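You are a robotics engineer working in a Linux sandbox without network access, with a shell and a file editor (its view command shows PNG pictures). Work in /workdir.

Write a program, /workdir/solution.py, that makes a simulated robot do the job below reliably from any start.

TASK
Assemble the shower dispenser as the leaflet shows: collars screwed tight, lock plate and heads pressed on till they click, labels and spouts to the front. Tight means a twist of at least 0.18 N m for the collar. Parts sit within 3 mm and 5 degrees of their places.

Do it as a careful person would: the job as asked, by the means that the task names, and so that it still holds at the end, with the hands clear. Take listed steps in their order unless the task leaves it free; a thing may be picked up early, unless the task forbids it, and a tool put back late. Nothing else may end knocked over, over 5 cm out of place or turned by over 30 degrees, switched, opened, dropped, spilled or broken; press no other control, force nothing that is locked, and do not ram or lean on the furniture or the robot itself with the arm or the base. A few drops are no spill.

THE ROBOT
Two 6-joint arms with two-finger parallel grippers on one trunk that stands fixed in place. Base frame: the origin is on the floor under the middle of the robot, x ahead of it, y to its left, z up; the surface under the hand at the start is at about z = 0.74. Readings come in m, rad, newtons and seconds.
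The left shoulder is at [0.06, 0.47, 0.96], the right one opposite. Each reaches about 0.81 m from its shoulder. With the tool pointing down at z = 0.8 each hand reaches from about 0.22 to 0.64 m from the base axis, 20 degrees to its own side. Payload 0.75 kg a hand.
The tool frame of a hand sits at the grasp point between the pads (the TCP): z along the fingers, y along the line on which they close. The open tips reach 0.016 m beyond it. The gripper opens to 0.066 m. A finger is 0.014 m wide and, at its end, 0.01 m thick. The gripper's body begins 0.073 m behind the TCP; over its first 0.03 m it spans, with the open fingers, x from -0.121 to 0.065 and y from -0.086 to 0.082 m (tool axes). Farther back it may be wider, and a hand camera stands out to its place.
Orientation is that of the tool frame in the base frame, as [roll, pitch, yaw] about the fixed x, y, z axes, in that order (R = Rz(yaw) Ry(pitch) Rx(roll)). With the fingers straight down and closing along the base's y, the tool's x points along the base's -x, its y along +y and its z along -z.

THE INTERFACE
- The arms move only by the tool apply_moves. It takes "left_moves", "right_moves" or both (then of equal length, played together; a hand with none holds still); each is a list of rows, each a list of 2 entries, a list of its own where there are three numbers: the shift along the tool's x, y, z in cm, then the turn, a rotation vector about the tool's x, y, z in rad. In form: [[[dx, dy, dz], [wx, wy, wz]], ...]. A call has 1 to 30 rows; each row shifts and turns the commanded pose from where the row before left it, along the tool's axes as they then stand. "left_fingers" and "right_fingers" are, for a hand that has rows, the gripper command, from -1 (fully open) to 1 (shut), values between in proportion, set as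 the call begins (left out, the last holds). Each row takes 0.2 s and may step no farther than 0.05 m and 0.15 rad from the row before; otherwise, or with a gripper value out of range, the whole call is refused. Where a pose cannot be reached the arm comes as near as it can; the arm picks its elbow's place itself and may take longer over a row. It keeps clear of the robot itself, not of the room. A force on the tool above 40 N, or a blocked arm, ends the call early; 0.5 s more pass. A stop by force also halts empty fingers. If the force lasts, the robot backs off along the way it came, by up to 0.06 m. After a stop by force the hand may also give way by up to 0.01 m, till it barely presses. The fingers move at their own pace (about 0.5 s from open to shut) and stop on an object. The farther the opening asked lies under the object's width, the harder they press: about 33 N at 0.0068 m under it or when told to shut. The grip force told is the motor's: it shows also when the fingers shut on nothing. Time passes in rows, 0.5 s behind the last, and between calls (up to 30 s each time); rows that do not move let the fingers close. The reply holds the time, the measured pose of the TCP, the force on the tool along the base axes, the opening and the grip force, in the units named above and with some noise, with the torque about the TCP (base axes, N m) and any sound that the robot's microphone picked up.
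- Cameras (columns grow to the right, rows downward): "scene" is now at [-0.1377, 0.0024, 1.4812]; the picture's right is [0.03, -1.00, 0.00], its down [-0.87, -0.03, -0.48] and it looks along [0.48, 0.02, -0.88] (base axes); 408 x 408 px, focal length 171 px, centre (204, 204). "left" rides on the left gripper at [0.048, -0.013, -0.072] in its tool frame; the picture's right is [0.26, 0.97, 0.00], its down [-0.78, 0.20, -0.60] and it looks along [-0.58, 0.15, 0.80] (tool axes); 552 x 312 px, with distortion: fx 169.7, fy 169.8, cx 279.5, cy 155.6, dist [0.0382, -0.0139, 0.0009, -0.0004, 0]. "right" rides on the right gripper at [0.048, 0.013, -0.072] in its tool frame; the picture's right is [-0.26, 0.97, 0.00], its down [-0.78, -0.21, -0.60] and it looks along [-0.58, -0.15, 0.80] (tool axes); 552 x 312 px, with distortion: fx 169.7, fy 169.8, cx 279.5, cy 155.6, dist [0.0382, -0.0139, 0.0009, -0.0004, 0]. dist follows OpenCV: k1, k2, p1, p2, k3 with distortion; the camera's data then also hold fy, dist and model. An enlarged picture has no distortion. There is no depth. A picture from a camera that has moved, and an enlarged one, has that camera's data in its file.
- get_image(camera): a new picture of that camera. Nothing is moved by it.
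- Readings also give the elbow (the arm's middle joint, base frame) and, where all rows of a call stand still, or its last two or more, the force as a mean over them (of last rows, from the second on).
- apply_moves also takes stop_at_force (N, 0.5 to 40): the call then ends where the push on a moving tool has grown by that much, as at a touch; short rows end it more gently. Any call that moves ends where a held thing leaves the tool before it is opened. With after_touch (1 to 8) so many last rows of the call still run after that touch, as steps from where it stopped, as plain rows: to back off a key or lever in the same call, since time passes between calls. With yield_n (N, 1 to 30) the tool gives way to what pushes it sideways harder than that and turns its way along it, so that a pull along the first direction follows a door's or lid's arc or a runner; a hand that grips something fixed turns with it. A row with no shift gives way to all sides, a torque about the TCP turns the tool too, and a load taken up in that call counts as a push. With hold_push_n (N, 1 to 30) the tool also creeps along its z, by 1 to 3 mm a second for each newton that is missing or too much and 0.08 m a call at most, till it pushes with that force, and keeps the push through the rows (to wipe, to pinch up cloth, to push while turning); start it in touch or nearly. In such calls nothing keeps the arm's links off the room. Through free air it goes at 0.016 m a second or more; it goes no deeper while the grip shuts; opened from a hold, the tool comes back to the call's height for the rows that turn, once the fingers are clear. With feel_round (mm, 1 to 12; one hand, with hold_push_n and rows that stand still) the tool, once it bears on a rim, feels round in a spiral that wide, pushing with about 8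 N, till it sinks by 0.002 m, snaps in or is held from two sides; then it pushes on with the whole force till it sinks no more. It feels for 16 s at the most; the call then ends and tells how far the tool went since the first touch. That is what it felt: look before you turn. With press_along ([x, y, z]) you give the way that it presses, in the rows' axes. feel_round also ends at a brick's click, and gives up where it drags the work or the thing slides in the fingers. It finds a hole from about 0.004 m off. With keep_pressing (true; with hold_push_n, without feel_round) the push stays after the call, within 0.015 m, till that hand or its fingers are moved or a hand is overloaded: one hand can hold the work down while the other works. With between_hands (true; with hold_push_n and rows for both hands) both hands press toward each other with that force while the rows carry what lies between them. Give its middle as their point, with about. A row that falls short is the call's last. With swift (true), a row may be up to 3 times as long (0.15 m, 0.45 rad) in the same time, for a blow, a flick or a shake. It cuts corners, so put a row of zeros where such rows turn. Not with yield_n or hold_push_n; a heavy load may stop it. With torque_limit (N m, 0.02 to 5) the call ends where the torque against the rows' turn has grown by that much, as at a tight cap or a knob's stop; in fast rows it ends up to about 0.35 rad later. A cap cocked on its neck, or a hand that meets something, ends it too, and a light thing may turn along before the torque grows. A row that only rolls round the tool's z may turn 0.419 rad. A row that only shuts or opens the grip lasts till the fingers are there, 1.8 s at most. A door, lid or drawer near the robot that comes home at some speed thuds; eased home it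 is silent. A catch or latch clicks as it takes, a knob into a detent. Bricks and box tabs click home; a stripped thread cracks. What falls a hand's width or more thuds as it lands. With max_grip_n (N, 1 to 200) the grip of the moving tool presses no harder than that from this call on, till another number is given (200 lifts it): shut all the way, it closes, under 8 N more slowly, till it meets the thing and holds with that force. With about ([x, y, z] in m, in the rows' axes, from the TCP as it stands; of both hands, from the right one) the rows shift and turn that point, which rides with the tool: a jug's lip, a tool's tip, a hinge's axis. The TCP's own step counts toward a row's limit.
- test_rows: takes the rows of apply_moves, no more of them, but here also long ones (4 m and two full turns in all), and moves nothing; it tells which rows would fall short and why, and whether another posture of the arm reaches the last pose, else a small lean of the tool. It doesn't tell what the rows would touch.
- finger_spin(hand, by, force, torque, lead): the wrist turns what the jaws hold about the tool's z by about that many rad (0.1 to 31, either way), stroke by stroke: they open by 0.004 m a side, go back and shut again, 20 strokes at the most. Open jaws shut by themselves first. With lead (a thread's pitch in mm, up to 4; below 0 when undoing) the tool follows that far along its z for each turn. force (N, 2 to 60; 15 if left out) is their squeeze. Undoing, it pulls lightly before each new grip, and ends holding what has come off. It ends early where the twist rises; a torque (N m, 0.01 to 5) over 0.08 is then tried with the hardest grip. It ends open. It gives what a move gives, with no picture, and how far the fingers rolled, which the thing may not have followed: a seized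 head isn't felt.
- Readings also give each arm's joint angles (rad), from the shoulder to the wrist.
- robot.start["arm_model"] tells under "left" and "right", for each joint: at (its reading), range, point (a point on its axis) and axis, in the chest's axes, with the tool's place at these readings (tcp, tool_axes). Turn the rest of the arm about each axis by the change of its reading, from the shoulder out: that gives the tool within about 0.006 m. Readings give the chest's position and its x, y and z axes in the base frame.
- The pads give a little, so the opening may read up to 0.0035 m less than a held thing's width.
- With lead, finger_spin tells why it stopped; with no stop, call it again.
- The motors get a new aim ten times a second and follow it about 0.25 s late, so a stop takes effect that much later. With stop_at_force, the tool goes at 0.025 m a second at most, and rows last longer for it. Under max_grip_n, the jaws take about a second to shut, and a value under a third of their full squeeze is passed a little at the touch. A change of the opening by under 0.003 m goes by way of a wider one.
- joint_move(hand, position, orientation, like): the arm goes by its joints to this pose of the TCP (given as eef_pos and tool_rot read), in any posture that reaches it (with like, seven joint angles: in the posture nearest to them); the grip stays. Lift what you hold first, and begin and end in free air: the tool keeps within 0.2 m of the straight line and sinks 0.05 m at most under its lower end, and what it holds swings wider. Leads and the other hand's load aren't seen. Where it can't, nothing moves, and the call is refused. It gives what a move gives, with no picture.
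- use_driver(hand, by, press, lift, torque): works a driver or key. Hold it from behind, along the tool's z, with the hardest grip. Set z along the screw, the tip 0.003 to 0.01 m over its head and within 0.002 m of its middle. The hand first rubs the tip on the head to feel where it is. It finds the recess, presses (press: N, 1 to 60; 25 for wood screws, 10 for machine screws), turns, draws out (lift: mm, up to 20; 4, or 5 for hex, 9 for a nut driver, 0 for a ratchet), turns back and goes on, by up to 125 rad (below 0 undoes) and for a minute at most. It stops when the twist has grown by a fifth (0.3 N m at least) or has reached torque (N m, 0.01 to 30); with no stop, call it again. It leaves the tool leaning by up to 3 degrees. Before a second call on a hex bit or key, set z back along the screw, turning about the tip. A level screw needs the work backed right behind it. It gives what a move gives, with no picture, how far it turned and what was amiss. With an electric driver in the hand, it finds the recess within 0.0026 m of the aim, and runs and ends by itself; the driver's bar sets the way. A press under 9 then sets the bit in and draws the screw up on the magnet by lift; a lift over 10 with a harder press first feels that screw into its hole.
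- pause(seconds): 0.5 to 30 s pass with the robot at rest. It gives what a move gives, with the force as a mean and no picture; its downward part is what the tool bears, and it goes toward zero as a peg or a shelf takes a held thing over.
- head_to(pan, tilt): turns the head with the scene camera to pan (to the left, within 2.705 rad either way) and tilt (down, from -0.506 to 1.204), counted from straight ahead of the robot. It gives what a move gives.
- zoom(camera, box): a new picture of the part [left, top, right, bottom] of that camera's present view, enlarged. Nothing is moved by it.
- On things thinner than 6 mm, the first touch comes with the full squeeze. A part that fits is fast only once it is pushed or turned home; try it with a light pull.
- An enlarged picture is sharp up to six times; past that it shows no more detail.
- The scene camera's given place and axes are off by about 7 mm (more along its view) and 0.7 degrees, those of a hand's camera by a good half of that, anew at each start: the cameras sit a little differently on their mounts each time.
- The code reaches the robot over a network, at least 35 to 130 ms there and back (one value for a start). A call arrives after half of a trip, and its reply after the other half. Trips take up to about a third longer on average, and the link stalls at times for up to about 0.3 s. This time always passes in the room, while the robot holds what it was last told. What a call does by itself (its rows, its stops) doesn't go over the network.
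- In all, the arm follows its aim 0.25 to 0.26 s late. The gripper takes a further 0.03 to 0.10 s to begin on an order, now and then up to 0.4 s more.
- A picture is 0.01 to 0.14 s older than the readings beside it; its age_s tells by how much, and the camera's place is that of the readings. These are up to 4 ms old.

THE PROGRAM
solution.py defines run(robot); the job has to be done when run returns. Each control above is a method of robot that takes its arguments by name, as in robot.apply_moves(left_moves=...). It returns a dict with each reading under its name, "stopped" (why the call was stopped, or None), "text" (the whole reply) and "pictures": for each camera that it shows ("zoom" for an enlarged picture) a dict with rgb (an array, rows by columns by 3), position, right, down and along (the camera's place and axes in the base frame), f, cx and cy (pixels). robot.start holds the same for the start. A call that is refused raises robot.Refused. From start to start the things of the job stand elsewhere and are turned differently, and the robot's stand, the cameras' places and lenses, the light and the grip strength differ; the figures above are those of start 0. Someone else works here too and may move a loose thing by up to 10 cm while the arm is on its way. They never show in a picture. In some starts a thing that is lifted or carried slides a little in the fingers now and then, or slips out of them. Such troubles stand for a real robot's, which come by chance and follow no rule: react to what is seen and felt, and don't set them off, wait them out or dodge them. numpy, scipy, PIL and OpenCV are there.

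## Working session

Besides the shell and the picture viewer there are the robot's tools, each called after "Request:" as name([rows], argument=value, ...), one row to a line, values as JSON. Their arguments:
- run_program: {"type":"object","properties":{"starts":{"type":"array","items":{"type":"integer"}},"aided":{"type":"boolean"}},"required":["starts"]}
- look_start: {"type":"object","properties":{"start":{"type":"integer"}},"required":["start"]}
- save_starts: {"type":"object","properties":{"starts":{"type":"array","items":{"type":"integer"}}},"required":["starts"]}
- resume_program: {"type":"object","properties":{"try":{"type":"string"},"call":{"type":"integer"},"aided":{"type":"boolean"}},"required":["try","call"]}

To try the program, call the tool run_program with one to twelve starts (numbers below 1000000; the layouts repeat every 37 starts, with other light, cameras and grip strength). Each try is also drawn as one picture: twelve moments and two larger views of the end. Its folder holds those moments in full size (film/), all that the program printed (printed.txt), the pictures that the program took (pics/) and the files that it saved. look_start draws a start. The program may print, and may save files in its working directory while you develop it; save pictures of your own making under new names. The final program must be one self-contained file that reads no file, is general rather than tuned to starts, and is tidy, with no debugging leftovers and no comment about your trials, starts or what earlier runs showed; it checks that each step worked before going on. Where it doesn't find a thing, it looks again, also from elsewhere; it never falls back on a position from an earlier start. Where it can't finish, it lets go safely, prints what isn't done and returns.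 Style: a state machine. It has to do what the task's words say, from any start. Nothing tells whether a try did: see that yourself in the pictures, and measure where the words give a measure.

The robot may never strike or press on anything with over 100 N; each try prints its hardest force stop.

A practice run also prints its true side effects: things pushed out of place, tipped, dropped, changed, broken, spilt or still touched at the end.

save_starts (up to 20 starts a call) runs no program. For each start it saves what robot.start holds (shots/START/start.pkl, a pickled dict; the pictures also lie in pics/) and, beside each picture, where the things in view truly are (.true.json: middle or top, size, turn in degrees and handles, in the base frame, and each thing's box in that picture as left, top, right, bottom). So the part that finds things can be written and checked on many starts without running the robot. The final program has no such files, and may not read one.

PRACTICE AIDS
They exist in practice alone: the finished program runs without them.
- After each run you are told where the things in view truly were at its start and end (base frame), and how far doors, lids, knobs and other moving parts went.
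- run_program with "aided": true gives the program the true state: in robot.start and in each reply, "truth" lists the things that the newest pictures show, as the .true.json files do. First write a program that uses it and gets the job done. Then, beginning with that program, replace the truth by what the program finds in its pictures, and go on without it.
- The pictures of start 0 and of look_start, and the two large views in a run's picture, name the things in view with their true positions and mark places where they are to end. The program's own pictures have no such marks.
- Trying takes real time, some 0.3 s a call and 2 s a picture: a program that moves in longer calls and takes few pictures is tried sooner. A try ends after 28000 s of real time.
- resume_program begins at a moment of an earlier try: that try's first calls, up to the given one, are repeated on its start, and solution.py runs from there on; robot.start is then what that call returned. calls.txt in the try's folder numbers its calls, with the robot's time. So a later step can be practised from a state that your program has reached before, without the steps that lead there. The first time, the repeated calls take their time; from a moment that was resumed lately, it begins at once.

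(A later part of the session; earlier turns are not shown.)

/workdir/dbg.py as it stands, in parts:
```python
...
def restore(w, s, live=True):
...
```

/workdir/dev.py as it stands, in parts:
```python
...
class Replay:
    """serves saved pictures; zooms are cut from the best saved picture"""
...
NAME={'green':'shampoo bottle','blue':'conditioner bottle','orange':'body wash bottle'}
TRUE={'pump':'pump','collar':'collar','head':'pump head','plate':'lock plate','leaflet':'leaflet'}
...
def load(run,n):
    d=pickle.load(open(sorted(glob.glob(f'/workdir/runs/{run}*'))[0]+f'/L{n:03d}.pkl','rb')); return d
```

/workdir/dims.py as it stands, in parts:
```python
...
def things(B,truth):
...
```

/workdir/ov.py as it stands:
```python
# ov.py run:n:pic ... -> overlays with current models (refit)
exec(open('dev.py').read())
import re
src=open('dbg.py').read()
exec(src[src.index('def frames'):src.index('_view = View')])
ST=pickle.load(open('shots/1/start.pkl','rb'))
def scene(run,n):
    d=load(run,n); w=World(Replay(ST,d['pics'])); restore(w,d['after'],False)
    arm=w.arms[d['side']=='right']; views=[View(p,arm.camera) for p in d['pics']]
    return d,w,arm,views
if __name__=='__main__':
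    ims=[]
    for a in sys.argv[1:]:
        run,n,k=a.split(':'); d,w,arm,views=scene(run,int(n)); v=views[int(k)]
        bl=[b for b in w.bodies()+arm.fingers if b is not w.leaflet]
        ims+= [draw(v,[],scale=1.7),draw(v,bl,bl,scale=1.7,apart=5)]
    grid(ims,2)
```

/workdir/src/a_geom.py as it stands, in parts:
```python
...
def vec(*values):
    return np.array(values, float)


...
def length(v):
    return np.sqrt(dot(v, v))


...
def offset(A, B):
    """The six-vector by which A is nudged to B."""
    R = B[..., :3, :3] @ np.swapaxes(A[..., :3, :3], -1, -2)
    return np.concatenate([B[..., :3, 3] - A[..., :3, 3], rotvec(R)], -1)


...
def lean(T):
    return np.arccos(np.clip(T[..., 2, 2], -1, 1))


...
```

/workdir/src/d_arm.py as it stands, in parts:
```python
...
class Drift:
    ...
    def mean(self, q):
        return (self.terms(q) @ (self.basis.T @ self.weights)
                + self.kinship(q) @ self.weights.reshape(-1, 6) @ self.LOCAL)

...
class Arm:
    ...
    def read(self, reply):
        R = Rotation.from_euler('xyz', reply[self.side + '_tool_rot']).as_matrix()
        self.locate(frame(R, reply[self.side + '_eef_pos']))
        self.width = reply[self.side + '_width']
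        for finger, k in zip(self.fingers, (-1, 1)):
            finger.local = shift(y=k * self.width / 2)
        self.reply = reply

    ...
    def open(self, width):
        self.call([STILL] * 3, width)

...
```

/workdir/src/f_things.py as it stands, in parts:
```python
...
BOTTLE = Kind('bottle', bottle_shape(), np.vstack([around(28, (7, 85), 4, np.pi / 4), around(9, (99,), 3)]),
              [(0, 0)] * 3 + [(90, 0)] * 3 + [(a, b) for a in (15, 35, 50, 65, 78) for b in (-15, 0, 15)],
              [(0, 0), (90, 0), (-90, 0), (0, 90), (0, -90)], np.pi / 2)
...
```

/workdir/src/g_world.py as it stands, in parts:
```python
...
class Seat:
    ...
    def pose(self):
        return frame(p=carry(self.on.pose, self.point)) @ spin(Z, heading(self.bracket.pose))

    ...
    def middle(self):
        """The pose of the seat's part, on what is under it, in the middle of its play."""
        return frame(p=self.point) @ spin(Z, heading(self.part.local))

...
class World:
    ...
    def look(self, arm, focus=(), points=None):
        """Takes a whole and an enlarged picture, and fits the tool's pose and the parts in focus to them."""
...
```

```bash
cd /workdir && cat > t34.py <<'EOF'
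exec(open('ov.py').read().split("if __name__")[0])
run=sys.argv[1]
for n in eval(sys.argv[2]):
    d=load(run,n); w=World(Replay(ST,d['pics'])); restore(w,d['after'],False); k=int(sys.argv[3])
    print(n,*[offset(s[k].middle(),s[k].part.local)*U for s in w.steps[:3]],np.sqrt(np.diag(w.steps[0][k].part.doubt))*U)
EOF
python t34.py 032_start139 "range(121,137)" 0; python ov.py 032_start139:126:1 032_start139:128:1 032_start139:129:1
```

```text
121 [ 0.31 -0.2   0.2   0.24 -0.04  0.  ] [-0.19 -0.17  0.19 -0.07  0.15 -0.  ] [ 0.2  -0.14  0.27  0.35  0.19  0.  ] [0.55 0.62 0.36 0.4  0.38 0.83]
122 [ 0.29 -0.19  0.19  0.23 -0.04  0.  ] [-0.18 -0.16  0.18 -0.06  0.14 -0.  ] [ 0.19 -0.13  0.26  0.33  0.18  0.  ] [0.57 0.63 0.36 0.41 0.4  0.85]
123 [ 0.32  0.22 -0.02 -0.14 -0.12 -0.  ] [-0.17 -0.15  0.17 -0.06  0.14 -0.  ] [0.11 0.28 0.22 0.26 0.17 0.  ] [0.46 0.58 0.35 0.35 0.31 0.54]
124 [ 0.44  0.48 -0.09 -0.39 -0.07 -0.  ] [-0.16 -0.15  0.16 -0.06  0.13 -0.  ] [0.02 0.71 0.18 0.2  0.17 0.  ] [0.44 0.56 0.35 0.32 0.3  0.44]
125 [ 0.1   0.94 -0.24 -0.88 -0.23 -0.  ] [-0.16 -0.14  0.16 -0.05  0.12 -0.  ] [0.19 1.6  0.12 0.09 0.17 0.  ] [0.43 0.55 0.35 0.31 0.28 0.39]
126 [-0.16  1.33 -0.2  -1.2  -0.58 -0.01] [-0.15 -0.13  0.15 -0.05  0.12 -0.  ] [-0.    2.26  0.1  -0.    0.13  0.  ] [0.42 0.55 0.32 0.3  0.27 0.41]
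127 [ 0.04  1.23 -0.26 -1.07 -0.82 -0.01] [-0.14 -0.13  0.14 -0.05  0.11 -0.  ] [-0.48  2.09  0.15  0.01  0.05  0.  ] [0.41 0.55 0.3  0.3  0.26 0.42]
128 [ 0.24  1.59 -0.4  -1.35 -0.83 -0.01] [-0.13 -0.12  0.13 -0.05  0.11 -0.  ] [-0.65  2.63  0.17 -0.09  0.01 -0.  ] [0.4  0.55 0.3  0.3  0.26 0.42]
129 [ 0.43  1.77 -0.48 -1.44 -0.92 -0.01] [-0.13 -0.11  0.13 -0.04  0.1  -0.  ] [-0.95  2.84  0.18 -0.12 -0.03 -0.  ] [0.4  0.55 0.29 0.3  0.26 0.43]
130 [ 0.53  1.86 -0.48 -1.44 -0.91 -0.01] [ 0.13 -0.38  0.11  0.13  0.16  0.  ] [-1.13  2.98  0.31 -0.18 -0.04 -0.  ] [0.4  0.54 0.3  0.29 0.25 0.49]
131 [ 0.4   1.79 -0.52 -1.41 -0.69 -0.01] [ 0.13 -0.37  0.1   0.12  0.15  0.  ] [-0.71  2.88  0.37 -0.19  0.04 -0.  ] [0.37 0.54 0.29 0.29 0.24 0.42]
132 [ 0.2   1.97 -0.3  -1.64 -0.62 -0.01] [ 0.87 -0.01  0.1   0.1   0.17  0.  ] [-1.02  2.96  0.49 -0.25  0.02 -0.  ] [0.37 0.55 0.29 0.29 0.24 0.48]
133 [ 0.3   1.49 -0.32 -1.19 -0.64 -0.01] [ 0.75 -0.12  0.1   0.11  0.15  0.  ] [-1.02  2.39  0.42 -0.17 -0.03 -0.  ] [0.37 0.55 0.29 0.28 0.24 0.48]
134 [ 0.22  1.12 -0.32 -0.9  -0.55 -0.  ] [ 0.71 -0.12  0.09  0.11  0.14  0.  ] [-0.82  1.9   0.36 -0.12 -0.01 -0.  ] [0.38 0.55 0.3  0.3  0.24 0.5 ]
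135 [ 0.13  0.48 -0.38 -0.3  -0.44 -0.  ] [ 0.67 -0.11  0.09  0.1   0.14  0.  ] [-0.62  0.99  0.27  0.05  0.01 -0.  ] [0.38 0.55 0.29 0.3  0.24 0.52]
136 [ 0.15  0.3  -0.43 -0.11 -0.54 -0.  ] [ 0.42 -0.23  0.05  0.12  0.09  0.  ] [-0.71  0.79  0.25  0.06  0.02 -0.  ] [0.38 0.55 0.3  0.29 0.24 0.55]
```

View /workdir/v/a.png

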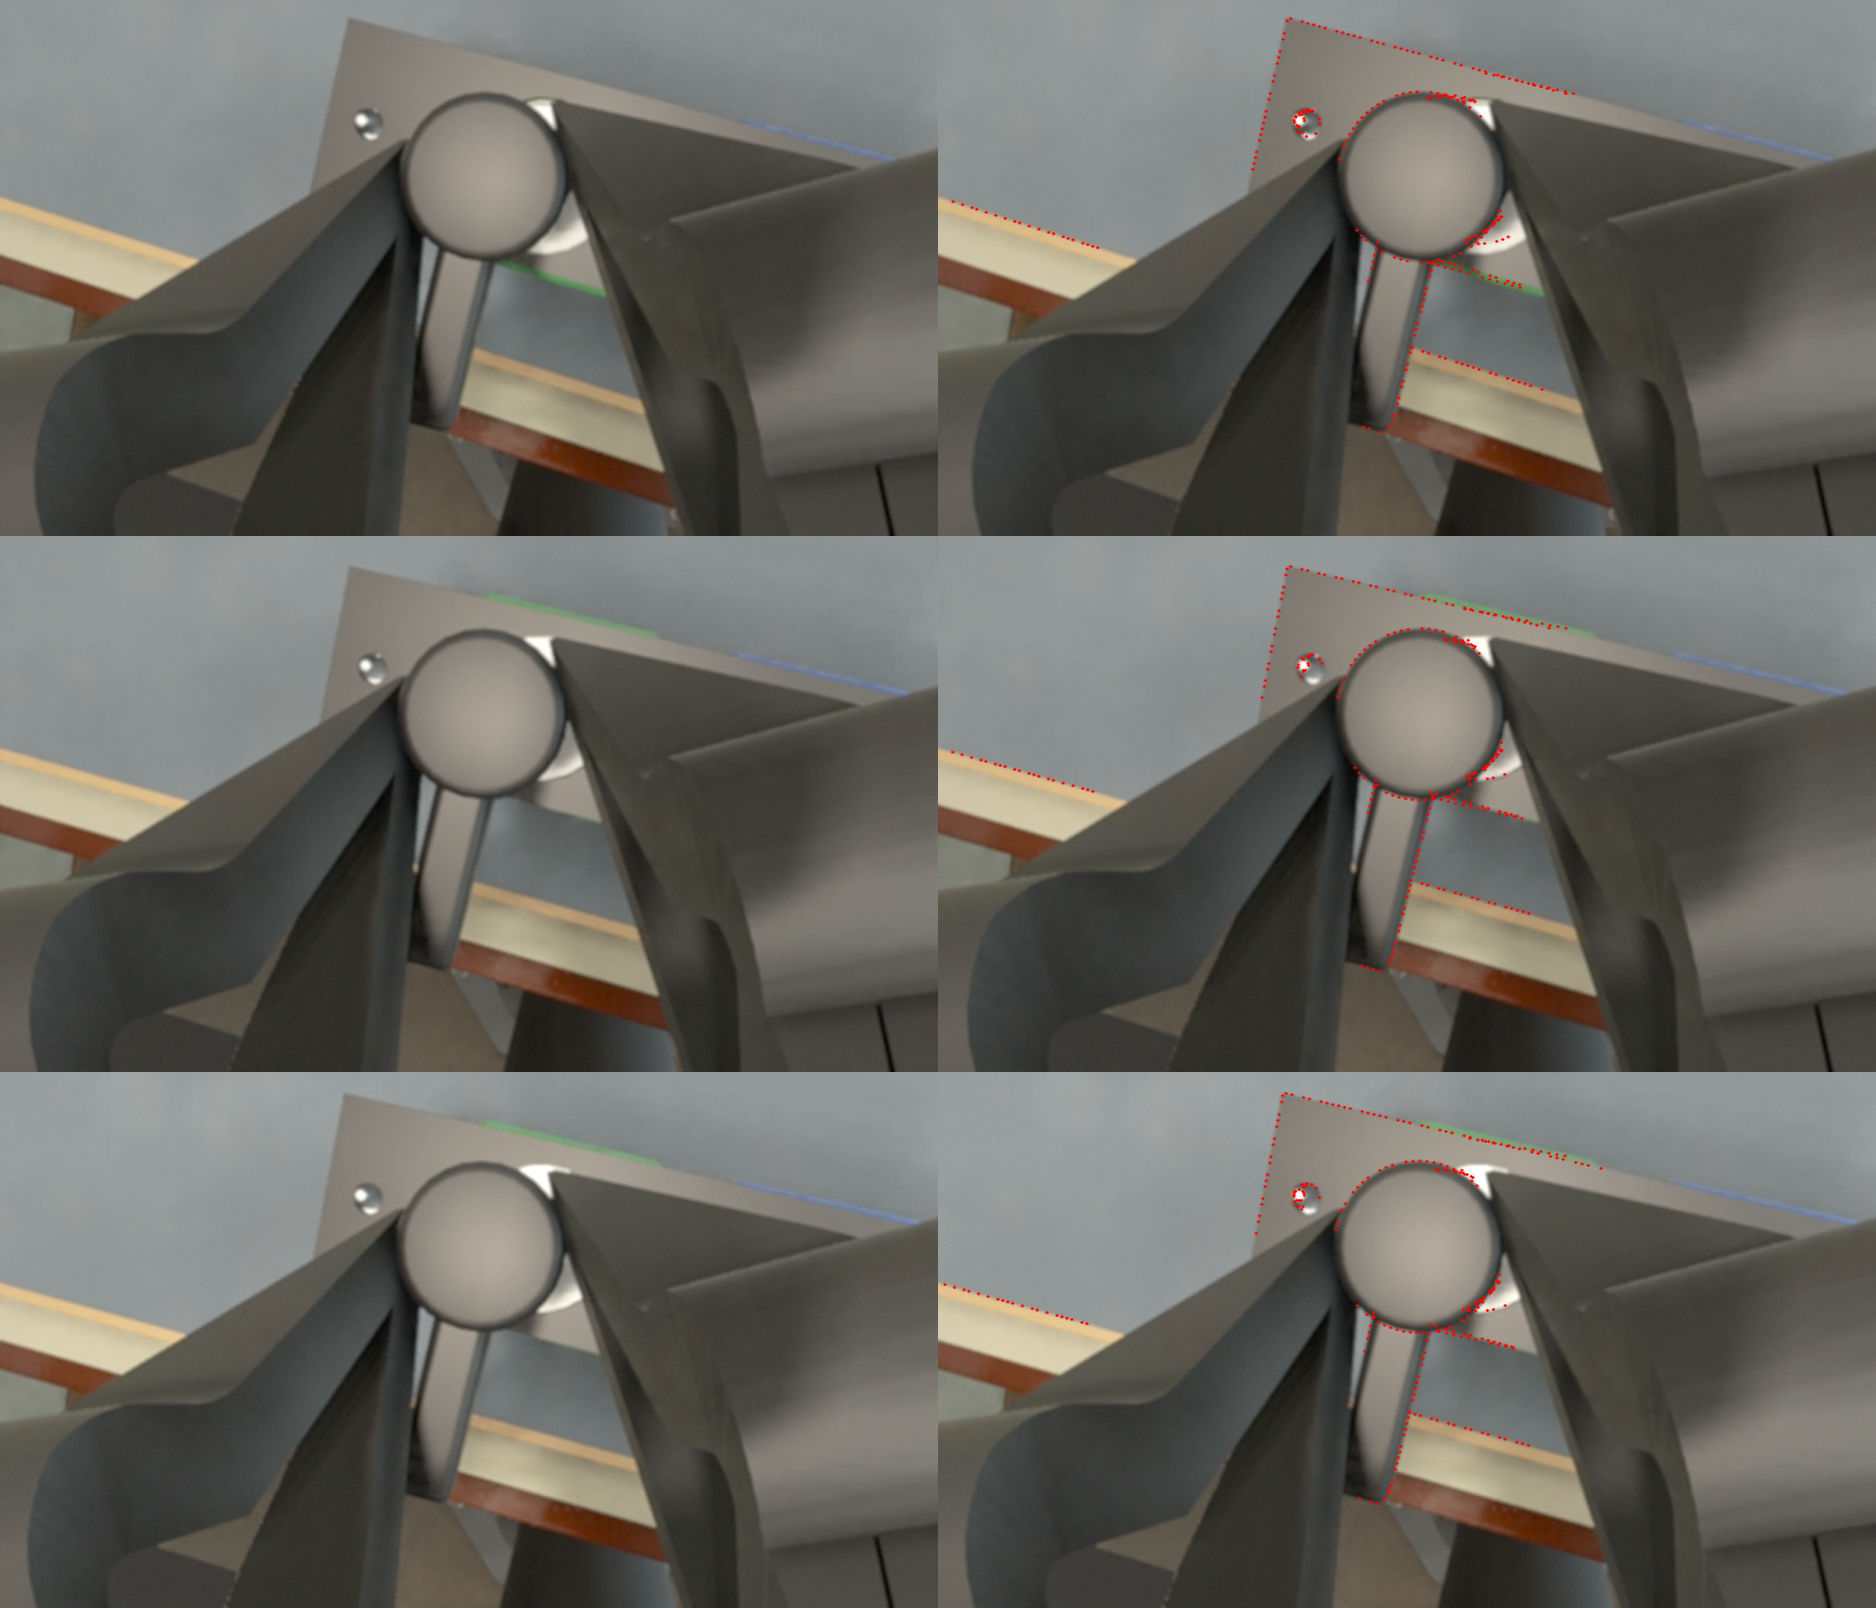

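```bash
cd /workdir && cat > t35.py <<'EOF'
# chain replay over whole runs: seated things keep their own state; error of the seat under a held thing relative to that thing
exec(open('ov.py').read().split("if __name__")[0])
import glob
RUNS=['032_start139','032_start162','032_start135','031_start130']; FIRST=4
for a in sys.argv[1:]: exec(a)
def true(d,t):
    c=[x for x in d['truth'] if x['name']==(NAME[t.colour] if t.kind is BOTTLE else TRUE[t.kind.name])]
    c=[vec(*x['centre'])-d['B'] for x in c]; c=[x for x in c if length(x-t.centre)<.015]
    return (t.centre-c[0])*1e3 if c else None
E={}
for run in RUNS:
    state={}; line=''
    for f in sorted(glob.glob('runs/%s/L*.pkl'%run)):
        d=pickle.load(open(f,'rb')); w=World(Replay(ST,d['pics'])); restore(w,d['before'],False); arm=w.arms[d['side']=='right']; arm.read_camera=lambda told:None
        if not all(s.done for s in w.steps[0]): continue
        focus=[w.things[i] for i in d['focus']]
        for i,t in enumerate(w.things):
            if t.seat and t.seat.done and i in state: t.local,t.doubt=state[i]
        try: w.look(arm,focus,d['points'])
        except Trouble: continue
        state={i:(t.local,t.doubt) for i,t in enumerate(w.things) if t.seat and t.seat.done}
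        if len(focus)==2 and focus[0].held and length((focus[0].pose[:2,3]-focus[1].pose[:2,3]))<.008 and lean(focus[0].pose)<.06:
            a,b=true(d,focus[0]),true(d,focus[1])
            if a is not None and b is not None:
                top=focus[1].pose[:3,2]*(focus[1].kind.bounds[1,2]-focus[1].kind.middle[2])*1e3
                E.setdefault(focus[0].kind.name,[]).append(np.r_[(a-b-top)[:2],(b+top)[:2]])
for k,e in E.items():
    e=np.array(e); print(k,len(e),'rms rel',np.sqrt((e[:,:2]**2).mean(0)),'max',length(e[:,:2]).max().round(1),'seat',np.sqrt((e[:,2:]**2).mean(0)),'max',length(e[:,2:]).max().round(1))
EOF
cp -r src /tmp/src_old; grep -n "src" dev.py ov.py | head; time python t35.py
```

```text
dev.py:2:for f in sorted(glob.glob('/workdir/src/[a-y]_*.py')): exec(compile(open(f).read(),f,'exec'))
ov.py:4:src=open('dbg.py').read()
ov.py:5:exec(src[src.index('def frames'):src.index('_view = View')])
pump 48 rms rel [0.46 0.53] max 1.3 seat [0.39 0.49] max 1.3
collar 47 rms rel [0.6  0.68] max 2.4 seat [0.72 0.86] max 2.3
head 38 rms rel [1.29 2.07] max 5.4 seat [1.12 2.23] max 6.1
real	5m16.406s
user	8m12.091s
sys	0m16.026s
```

```bash
cd /workdir; wc -l src/*; cat mk.sh ed.py exp.py; cat src/a_*.py src/b_*.py
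```

```text
   242 src/a_geom.py
   253 src/b_view.py
    46 src/c_arm.py
   222 src/d_arm.py
   121 src/e_models.py
   324 src/f_things.py
   318 src/g_world.py
   374 src/h_plan.py
   368 src/i_skills.py
   224 src/j_job.py
  2492 total
#!/bin/bash
# mk.sh exp.py -> solution.py with the dev harness
cd /workdir; (for f in src/[a-y]_*.py; do cat $f; echo; echo; done; cat dbg.py; [ -n "$1" ] && cat $1) > solution.py; python -c "import ast;ast.parse(open('solution.py').read())"
def sub(f,*pairs):
    f=f if '/' in f or f.endswith('.py') else __import__('glob').glob('/workdir/src/%s_*.py'%f)[0]
    s=open(f).read()
    for a,b in pairs:
        assert s.count(a)==1,(f,a,s.count(a)); s=s.replace(a,b)
    open(f,'w').write(s)
def between(f,a,b,new):
    f=f if '/' in f or f.endswith('.py') else __import__('glob').glob('/workdir/src/%s_*.py'%f)[0]
    s=open(f).read(); assert s.count(a)==1,(a,s.count(a)); i=s.index(a); j=s.index(b,i) if b else len(s)
    open(f,'w').write(s[:i]+new+s[j:])
def run(robot): dev_run(robot, None, 14)
from itertools import permutations, product

import numpy as np
import cv2
from scipy.linalg import block_diag
from scipy.spatial import ConvexHull
from scipy.spatial.transform import Rotation

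# ---------------------------------------------------------------- rigid motions (4 x 4 matrices; m, rad)

MM = 0.001
DEG = np.pi / 180
X, Y, Z = np.eye(3)
RANDOM = np.random.default_rng(0)


def vec(*values):
    return np.array(values, float)


def dot(a, b):
    return np.einsum('...i,...i', a, b)


def length(v):
    return np.sqrt(dot(v, v))


def unit(v):
    return v / np.maximum(length(v), 1e-12)[..., None]


def turn(rotvecs):
    rotvecs = np.array(rotvecs, float)
    return Rotation.from_rotvec(rotvecs.reshape(-1, 3)).as_matrix().reshape(rotvecs.shape + (3,))


def rotvec(R):
    return Rotation.from_matrix(R.reshape(-1, 3, 3)).as_rotvec().reshape(R.shape[:-1])


def frame(R=np.eye(3), p=(0, 0, 0)):
    T = np.zeros(np.broadcast_shapes(np.shape(R)[:-2], np.shape(p)[:-1]) + (4, 4))
    T[..., :3, :3], T[..., :3, 3], T[..., 3, 3] = R, p, 1
    return T


def shift(x=0.0, y=0.0, z=0.0):
    return frame(p=np.stack(np.broadcast_arrays(x, y, z), -1))


def spin(axis, angle):
    return frame(turn(np.multiply.outer(angle, axis)))


def inv(T):
    R = np.swapaxes(T[..., :3, :3], -1, -2)
    return frame(R, -(R @ T[..., :3, 3:])[..., 0])


def carry(T, points):
    """Points taken through one pose, or through each of an array of poses."""
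    if T.ndim == 2:
        return np.asarray(points) @ T[:3, :3].T + T[:3, 3]
    return points @ np.swapaxes(T[..., :3, :3], -1, -2) + T[..., None, :3, 3]


def nudged(T, step):
    """A pose shifted and turned about its own origin by a six-vector, given in the outer axes."""
    return frame(turn(step[..., 3:]) @ T[..., :3, :3], T[..., :3, 3] + step[..., :3])


def offset(A, B):
    """The six-vector by which A is nudged to B."""
    R = B[..., :3, :3] @ np.swapaxes(A[..., :3, :3], -1, -2)
    return np.concatenate([B[..., :3, 3] - A[..., :3, 3], rotvec(R)], -1)


def wrap(angle, period=2 * np.pi):
    return (angle + period / 2) % period - period / 2


def heading(T):
    return np.arctan2(T[..., 1, 0], T[..., 0, 0])


def lean(T):
    return np.arccos(np.clip(T[..., 2, 2], -1, 1))


def spread(*deviations):
    """A covariance from deviations in mm (three) and degrees (three)."""
    return np.diag((vec(*deviations) * np.repeat([MM, DEG], 3)) ** 2)


def scatter(covariance, count):
    return RANDOM.standard_normal((count, 6)) @ np.linalg.cholesky(covariance).T


# ---------------------------------------------------------------- shapes: sampled edges and convex solids


class Solid:
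    def __init__(self, corners):
        self.corners = corners
        self.planes = np.unique(np.round(ConvexHull(corners).equations, 7), axis=0)
        self.middle = (corners.min(0) + corners.max(0)) / 2
        self.radius = length(corners - self.middle).max()

    def span(self, starts, rays, grow=0.0):
        """Where the lines start + t * ray enter and leave; they miss where the first is the greater."""
        normals = self.planes[:, :3]
        rate = normals @ np.atleast_2d(rays).T + 1e-9
        at = (grow - normals @ np.atleast_2d(starts).T - self.planes[:, 3:]) / rate
        return np.where(rate < 0, at, -np.inf).max(0), np.where(rate > 0, at, np.inf).min(0)


class Shape:
    """A rigid thing, given in mm. Each edge sample has a point, a tangent, two axes across it, in those axes the
    normals of the faces that meet there, a rounding radius, a side (for round flanks) and its edge's number."""

    def __init__(self, pitch=2.0, dark=False):
        self.pitch, self.dark = pitch, dark
        self.table = np.zeros((0, 19), np.float32)
        self.solids = []

    def add(self, P, T, N1, N2, radius=0.0, side=0):
        n, number = len(P), self.table[-1, -1] + 1 if len(self.table) else 0
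        U = unit(np.cross(T, vec(0.48, 0.6, 0.64)))
        V = np.cross(T, U)
        vectors = [np.broadcast_to(c, (n, 3)) for c in (P * MM, T, U, V)]
        numbers = [np.broadcast_to(c, n) for c in (dot(N1, U), dot(N1, V), dot(N2, U), dot(N2, V), radius * MM, side, number)]
        self.table = np.vstack([self.table, np.column_stack(vectors + numbers)]).astype(np.float32)

    def line(self, a, b, n1=Z, n2=Z, radius=0.0, side=0):
        a, b = vec(*a), vec(*b)
        n = max(3, int(length(b - a) / self.pitch + 0.5))
        s = (np.arange(n) + 0.5) / n
        if np.ndim(radius):
            radius = radius[0] + s * (radius[1] - radius[0])
        self.add(a + s[:, None] * (b - a), unit(b - a), n1, n2, radius, side)

    def loop(self, corners, normal=Z):
        for a, b in zip(corners, np.roll(corners, 1, 0)):
            self.line(a, b, normal, normal)

    def ring(self, x, y, z, r, up=1, out=1, radius=0.0):
        n = max(16, int(2 * np.pi * r / self.pitch + 0.5))
        for quarter in np.array_split(2 * np.pi * (np.arange(n) + 0.5) / n, 4):
            radial = np.c_[np.cos(quarter), np.sin(quarter), 0 * quarter]
            P = vec(x, y, z - up * radius) + (r - out * radius) * radial
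            self.add(P, np.cross(Z, radial), up * Z, out * radial, radius)

    def solid(self, corners):
        self.solids.append(Solid(np.asarray(corners, float) * MM))

    def box(self, lo, hi, radius=0.0, edges='tbv'):
        """Edges: t on top, b at the bottom, v upright."""
        ends = np.array([lo, hi], float)
        core = ends + [[radius], [-radius]]
        for k in range(3):
            i, j = (k + 1) % 3, (k + 2) % 3
            for si, sj in np.ndindex(2, 2):
                a, b = core.copy()
                a[i] = b[i] = core[si, i]
                a[j] = b[j] = core[sj, j]
                if ('v' if k == 2 else 't' if a[2] == core[1, 2] else 'b') in edges:
                    self.line(a, b, np.eye(3)[i] * (2 * si - 1), np.eye(3)[j] * (2 * sj - 1), radius)
        ends += [[0.35 * radius], [-0.35 * radius]]
        self.solid([ends[list(corner), [0, 1, 2]] for corner in np.ndindex(2, 2, 2)])

    def drum(self, x, y, r, z0, z1, radius=0.0, edges='tbv', top=None):
        """An upright cylinder, or a cone where the top's radius is given."""
        top = r if top is None else top
        if 't' in edges:
            self.ring(x, y, z1, top, 1, radius=radius)
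        if 'b' in edges:
            self.ring(x, y, z0, r, -1, radius=radius)
        if 'v' in edges:
            for side in (1, -1):
                self.line((x, y, z0 + radius), (x, y, z1 - radius), radius=(r, top), side=side)
        cut = 0.35 * radius
        self.solid([[x + (q - cut) * np.cos(t), y + (q - cut) * np.sin(t), z]
                    for q, z in ((r, z0 + cut), (top, z1 - cut)) for t in np.arange(12) * np.pi / 6])

    def outline(self, eye, index=slice(None)):
        """Points and tangents of the edges as an eye (or each of many eyes) sees them, which of them face it, and
        to which side of a dark shape's contour it gets lighter."""
        table, eye = self.table[index], eye.astype(np.float32)
        P, T, U, V = np.split(table[:, :12], 4, 1)
        u1, v1, u2, v2, radius, side = table[:, 12:18].T
        u, v = eye @ U.T - dot(P, U), eye @ V.T - dot(P, V)
        far = np.hypot(u, v) + 1e-9
        s = np.minimum(radius / far, 1)
        out = np.where(side != 0, side, np.sign(u * (v1 + v2) - v * (u1 + u2))) * np.sqrt(1 - s * s)
        P = P + (radius / far * (s * u - out * v))[..., None] * U + (radius / far * (s * v + out * u))[..., None] * V
        a, b = u * u1 + v * v1 - radius, u * u2 + v * v2 - radius
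        contour = np.where(side != 0, s < 0.9, a * b < 0)
        return P, T, contour | (radius == 0) & (a > 0), np.sign(out) * contour * self.dark

    def ranges(self, eye, rays, grow):
        """How far each ray from an eye goes till it meets one of the solids, grown by so much."""
        far = np.full(len(rays), 9.0)
        to = np.array([solid.middle for solid in self.solids]) - eye
        radii = np.array([solid.radius for solid in self.solids]) + 2 * abs(grow)
        close = (to @ rays.T) ** 2 > (dot(to, to) - radii ** 2)[:, None]
        for k in np.flatnonzero(close.any(1)):
            enter, leave = self.solids[k].span(eye, rays[close[k]], grow)
            far[close[k]] = np.minimum(far[close[k]], np.where(np.maximum(enter, 0) < leave, enter, 9.0))
        return far

    def outside(self, P):
        """How far each point lies outside the solids (below zero: inside)."""
        flat = P.reshape(-1, 3).T
        depths = [(solid.planes[:, :3] @ flat + solid.planes[:, 3:]).max(0) for solid in self.solids]
        return np.min(depths, 0).reshape(P.shape[:-1])

    def corners(self):
        return np.vstack([solid.corners for solid in self.solids])


class Body:
    """A shape with a pose, in the world or riding on another body."""

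    def __init__(self, shape=None, local=np.eye(4), parent=None, blur=-0.3 * MM):
        self.shape, self.local, self.parent = shape, local, parent
        self.blur = blur

    @property
    def pose(self):
        return self.base @ self.local

    @property
    def base(self):
        return np.eye(4) if self.parent is None else self.parent.pose

    def rides(self, other):
        return self is other or (self.parent is not None and self.parent.rides(other))

    def attach(self, parent):
        pose, self.parent = self.pose, parent
        self.local = inv(self.base) @ pose
# ---------------------------------------------------------------- pictures, and the fitting of bodies to them


def sample(image, uv):
    flat = np.asarray(uv, np.float32).reshape(-1, 2)
    padded = np.zeros((len(flat) // 1024 + 1, 1024, 2), np.float32)
    padded.reshape(-1, 2)[:len(flat)] = flat
    out = cv2.remap(image, padded, None, cv2.INTER_LINEAR, borderMode=cv2.BORDER_REPLICATE)
    return out.reshape(-1, *image.shape[2:])[:len(flat)].reshape(*np.shape(uv)[:-1], *image.shape[2:])


def grain(image, faint):
    """The direction of the edges at each pixel as a doubled angle, about of unit length where they are clear."""
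    gx, gy = (np.atleast_3d(cv2.Sobel(image, cv2.CV_32F, i, 1 - i, scale=1 / 8)) for i in (1, 0))
    xx, xy, yy = (gx * gx).sum(2), (gx * gy).sum(2), (gy * gy).sum(2)
    return np.dstack([xx - yy, 2 * xy]) / (xx + yy + faint ** 2)[..., None]


def doubled(direction):
    """The doubled angle of the normal to a direction in the picture."""
    x, y = direction[..., 0], direction[..., 1]
    return np.stack([y * y - x * x, -2 * x * y], -1) / (x * x + y * y + 1e-12)[..., None]


def ranges(bodies, eye, rays):
    """How far each ray from an eye goes till it meets one of the bodies."""
    far = np.full(len(rays), 9.0)
    for body in bodies:
        pose = body.pose
        far = np.minimum(far, body.shape.ranges((eye - pose[:3, 3]) @ pose[:3, :3], rays @ pose[:3, :3], body.blur))
    return far


class View:
    """One picture with its lens; the camera is a body whose axes are right, down and along."""

    def __init__(self, picture, camera):
        self.camera = camera
        self.rgb = np.ascontiguousarray(picture['rgb'], np.uint8)
        self.size = vec(*self.rgb.shape[1::-1])
        self.f = vec(picture['f'], picture.get('fy', picture['f']))
        self.c = vec(picture['cx'], picture['cy']) - 0.5
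        self.dist = vec(*picture.get('dist', np.zeros(5)))
        axes = np.array([picture['right'], picture['down'], picture['along']], float).T
        self.told = frame(turn(rotvec(axes)), picture['position'])
        self.smooth = cv2.GaussianBlur(self.rgb.astype(np.float32), (0, 0), 0.7)
        self.maps = {}

    def pixels(self, Q):
        """Where points, given in the camera's axes, show."""
        depth = np.maximum(Q[..., 2], 1e-3)
        x, y = Q[..., 0] / depth, Q[..., 1] / depth
        if self.dist.any():
            k1, k2, p1, p2, k3 = self.dist.tolist()
            r2 = np.minimum(x * x + y * y, 4.0)
            k = 1 + r2 * (k1 + r2 * (k2 + r2 * k3))
            x, y = x * k + 2 * p1 * x * y + p2 * (r2 + 2 * x * x), y * k + p1 * (r2 + 2 * y * y) + 2 * p2 * x * y
        (fx, fy), (cx, cy) = self.f.tolist(), self.c.tolist()
        return np.stack([x * fx + cx, y * fy + cy], -1)

    def project(self, P):
        return self.pixels(carry(inv(self.camera.pose), P))

    def rays(self, uv):
        K = np.array([[self.f[0], 0, self.c[0]], [0, self.f[1], self.c[1]], [0, 0, 1]])
        q = cv2.undistortPoints(np.asarray(uv, float).reshape(-1, 1, 2), K, self.dist).reshape(-1, 2)
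        return unit(np.c_[q, np.ones(len(q))]) @ self.camera.pose[:3, :3].T

    def holds(self, uv, border=3):
        half = (self.size - 1) / 2
        return (np.abs(uv[..., 0] - half[0]) < half[0] - border) & (np.abs(uv[..., 1] - half[1]) < half[1] - border)

    def sees(self, P, bodies):
        """Which points of the world lie in the picture and behind none of the bodies."""
        Q = carry(inv(self.camera.pose), P)
        seen = self.holds(self.pixels(Q)) & (length(Q[:, :2]) < 1.9 * Q[:, 2])
        eye = self.camera.pose[:3, 3]
        seen[seen] = length(P[seen] - eye) < ranges(bodies, eye, unit(P[seen] - eye))
        return seen

    def edges(self, blur):
        if 'edges' not in self.maps:
            self.maps['edges'] = grain(np.log(self.smooth + 25), 0.05)
        if blur not in self.maps:
            self.maps[blur] = cv2.GaussianBlur(self.maps['edges'], (0, 0), blur) * max(1.0, blur / 1.5)
        return self.maps[blur]

    def find_edges(self, uv, normal, lighter, reach):
        """Looks along each normal for the likeliest edge: how far off it is (px) and how clear (0 to 1). One that
        gets lighter to the wrong side is rather a gleam's."""
        n = int(np.ceil(reach.max())) + 2
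        steps = np.arange(-n, n + 1.0)
        line = uv[:, None] + steps[:, None] * normal[:, None]
        along = 1.5 * np.c_[normal[:, 1], -normal[:, 0]][:, None]
        profile = sum(sample(self.smooth, line + k * along) for k in (-1, 0, 1)) / 3
        rise = (profile[:, 2:] - profile[:, :-2]) / 2
        slope = length(rise)
        left, mid, right = slope[:, :-2], slope[:, 1:-1], slope[:, 2:]
        place = steps[2:-2] + np.clip((left - right) / (2 * np.minimum(left - 2 * mid + right, -1e-9)), -0.5, 0.5)
        contrast = length(rise[:, 1:-1] / (profile[:, 2:-2] + 25))
        clear = contrast ** 2 / (contrast ** 2 + 0.04 ** 2)
        clear *= np.where(lighter[:, None] * rise[:, 1:-1].sum(2) < 0, 0.6, 1)
        merit = ((mid >= left) & (mid > right)) * clear * contrast ** 0.3 * np.exp(-(place / reach[:, None]) ** 2)
        best = np.arange(len(uv)), merit.argmax(1)
        return place[best], clear[best] * (merit[best] > 0)


class Trace:
    """The edge samples of some bodies that one view shows, a few pixels apart."""

    def __init__(self, view, bodies, blockers, apart=4):
        self.view, self.bodies = view, bodies
        eye = view.camera.pose[:3, 3]
        self.index = [slice(None)] * len(bodies)
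        P, T, facing, lighter, owner, edge = self.points()
        number = np.concatenate([np.arange(len(body.shape.table)) for body in bodies])
        keep = np.flatnonzero(facing & (np.abs(dot(unit(P - eye), T)) < 0.985) & view.sees(P, []))
        cell = (view.project(P[keep]) // apart) @ vec(1, 1000)
        keep = keep[np.unique(edge[keep] * 1e6 + cell, return_index=True)[1]]
        keep = np.sort(keep[view.sees(P[keep], blockers)])
        self.index = [number[keep[owner[keep] == k]] for k in range(len(bodies))]
        self.owner, self.edge = owner[keep], np.unique(edge[keep], return_inverse=True)[1]
        self.lighter, self.count = lighter[keep], len(keep)

    def points(self):
        parts = []
        for k, (body, index) in enumerate(zip(self.bodies, self.index)):
            pose = body.pose
            P, T, *sides = body.shape.outline(carry(inv(pose), self.view.camera.pose[:3, 3]), index)
            edge = body.shape.table[index, -1] + 1000 * k
            parts.append((carry(pose, P), T @ pose[:3, :3].T, *sides, np.full(len(P), k), edge))
        return [np.concatenate(column) for column in zip(*parts)]

    def project(self):
        """Sets the samples' places, their normals in the picture, and how they move along those."""
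        self.P, T = self.points()[:2]
        self.uv = self.view.project(self.P)
        slopes = np.stack([self.view.project(self.P + 1e-5 * axis) - self.uv for axis in (X, Y, Z)], -1) / 1e-5
        along = unit(np.einsum('nij,nj->ni', slopes, T))
        self.normal = np.c_[-along[:, 1], along[:, 0]]
        self.pull = np.einsum('ni,nij->nj', self.normal, slopes)

    def sense(self, mover):
        """For each sample: 1 if it moves with a body, -1 if the camera does, 0 if both or neither do."""
        return vec(*[body.rides(mover) for body in self.bodies])[self.owner] - self.view.camera.rides(mover)

    def jacobian(self, mover):
        R = mover.base[:3, :3]
        arms = self.P - mover.pose[:3, 3]
        return self.sense(mover)[:, None] * np.c_[self.pull @ R, np.cross(arms, self.pull) @ R]


def trace_all(views, bodies, blockers, apart=4):
    traces = [Trace(view, bodies, blockers, apart) for view in views]
    return [trace for trace in traces if trace.count]


def fit(views, bodies, blockers, priors, reaches=(2.0, 1.4, 1.0, 0.7, 0.5, 0.4, 0.4)):
    """Moves the bodies named in priors (body: (pose, covariance)) till the edges of all bodies lie on those of
    the pictures, which are sought within each of the reaches (mm) in turn. Gives the covariance of each."""
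    weight = block_diag(*[np.linalg.inv(covariance) for _, covariance in priors.values()])
    for k, reach in enumerate(reaches):
        if k % 4 == 0:
            traces = trace_all(views, bodies, blockers)
        A = weight.copy()
        b = weight @ np.concatenate([offset(body.local, pose) for body, (pose, _) in priors.items()])
        for trace in traces:
            trace.project()
            scale = length(trace.pull) * MM
            window = np.clip(reach * (scale + 1.5), 1.3, 9)
            off, clear = trace.view.find_edges(trace.uv, trace.normal, trace.lighter, window)
            w = clear / (1 + (2 * off / window) ** 2) ** 2
            w /= 0.4 ** 2 + np.bincount(trace.edge, w)[trace.edge] * (0.2 ** 2 + (0.15 * scale) ** 2)
            J = np.hstack([trace.jacobian(body) for body in priors])
            A += J.T @ (J * w[:, None])
            b += J.T @ (w * off)
        for body, step in zip(priors, np.linalg.solve(A, b).reshape(-1, 6)):
            body.local = nudged(body.local, step)
    covariance = np.linalg.inv(A)
    return {body: covariance[6 * k:6 * k + 6, 6 * k:6 * k + 6] for k, body in enumerate(priors)}


def support(views, bodies, blockers, evenly=False):
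    """The share of the bodies' visible edges that the pictures bear out, and the number of samples seen. Taken evenly,
    it is low unless edges of all directions are borne out, so that a mere stripe does not pass for a part."""
    marks, ways = [np.zeros(0)], [np.zeros((0, 2))]
    for trace in trace_all(views, bodies, blockers):
        trace.project()
        near = 0.8 + 0.25 * length(trace.pull) * MM
        off, clear = trace.view.find_edges(trace.uv, trace.normal, trace.lighter, 2 * near)
        ways.append(doubled(trace.normal[:, ::-1] * (1, -1)))
        along = dot(unit(sample(trace.view.edges(0.7), trace.uv + off[:, None] * trace.normal)), ways[-1])
        marks.append(np.sqrt(clear) * np.exp(-(off / near) ** 4) * (along > 0.6))
    marks, angles = np.concatenate(marks), np.arange(8) * np.pi / 4
    share = marks.sum() / (len(marks) + 5)
    if evenly:
        weights = np.maximum(np.vstack(ways) @ [np.cos(angles), np.sin(angles)] + 0.3, 0)
        share = min(share, 1.25 * np.min((marks @ weights + 3 * share) / (weights.sum(0) + 3)))
    return share, len(marks)


def scan(view, group, poses, blur):
    """How well the edges of a group of bodies agree at the best of many poses of the first (of nearly one turn),
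    and that pose."""
    usual = poses[len(poses) // 2]
    bodies = [Body(body.shape, usual @ inv(group[0].pose) @ body.pose) for body in group]
    P, T = Trace(view, bodies, bodies, 6).points()[:2]
    ways = doubled(view.project(P + MM * T) - view.project(P))
    uv = view.pixels(carry((inv(view.camera.pose) @ poses @ inv(usual)).astype(np.float32), P.astype(np.float32)))
    merit = np.einsum('nmi,mi,nm->n', sample(view.edges(blur), uv), ways, view.holds(uv)) / (len(P) + 10)
    return merit.max(), poses[merit.argmax()]


def climb(merit, trials, vary, keep, children):
    """Keeps the best trials and lets each give way to the best of its children."""
    parents = trials[np.argsort(-merit(trials))[:keep]]
    brood = vary(np.repeat(parents, children, 0))
    brood[::children] = parents
    best = merit(brood).reshape(len(parents), children).argmax(1)
    return brood[np.arange(len(parents)) * children + best]


def seek(views, bodies, blockers, mover, covariance):
    """Tries many poses of one body within a covariance, and leaves it at the one whose edges agree best."""
    traces = trace_all(views, bodies, blockers, 7)
    for trace in traces:
        trace.project()
    J = np.vstack([np.zeros((1, 6))] + [trace.jacobian(mover) for trace in traces])
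    moved = np.count_nonzero(J.any(1))
    if moved < 8:
        return
    H, weight = J.T @ J / moved, np.linalg.inv(covariance)
    start, base, back = mover.local, mover.base, inv(mover.pose)

    def merit(steps):
        move = base @ nudged(start, steps) @ back
        total = -0.006 * np.sum(steps @ weight * steps, 1)
        for trace in traces:
            view, pick = trace.view, np.flatnonzero(trace.sense(mover))[::moved // 250 + 1]
            to_camera = inv(view.camera.pose) @ (inv(move) if view.camera.rides(mover) else move)
            uv = view.pixels(carry(to_camera.astype(np.float32), trace.P[pick].astype(np.float32)))
            ways = doubled(trace.normal[pick, ::-1] * (1, -1))
            total += np.einsum('nmi,mi->n', sample(view.edges(blur), uv), ways) * (moved // 250 + 1) / moved
        return total

    wide = np.sqrt(np.trace(H @ covariance))
    steps = np.vstack([np.zeros(6), scatter(1.5 * covariance, int(np.clip(20 * wide ** 2, 60, 3000)))])
    for pixels, keep in ((6, 40), (4, 24), (3, 16), (2, 10), (1.4, 6), (1, 4), (0.7, 2)):
        if pixels < 1.2 * max(wide, 1):
            blur = float(np.clip(round(0.7 * pixels), 1, 4))
            near = np.linalg.inv(4 * weight + H * 6 / pixels ** 2)
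            steps = climb(merit, steps, lambda s: s + scatter(near, len(s)), keep, 30)
    mover.local = nudged(start, steps[merit(steps).argmax()])
```

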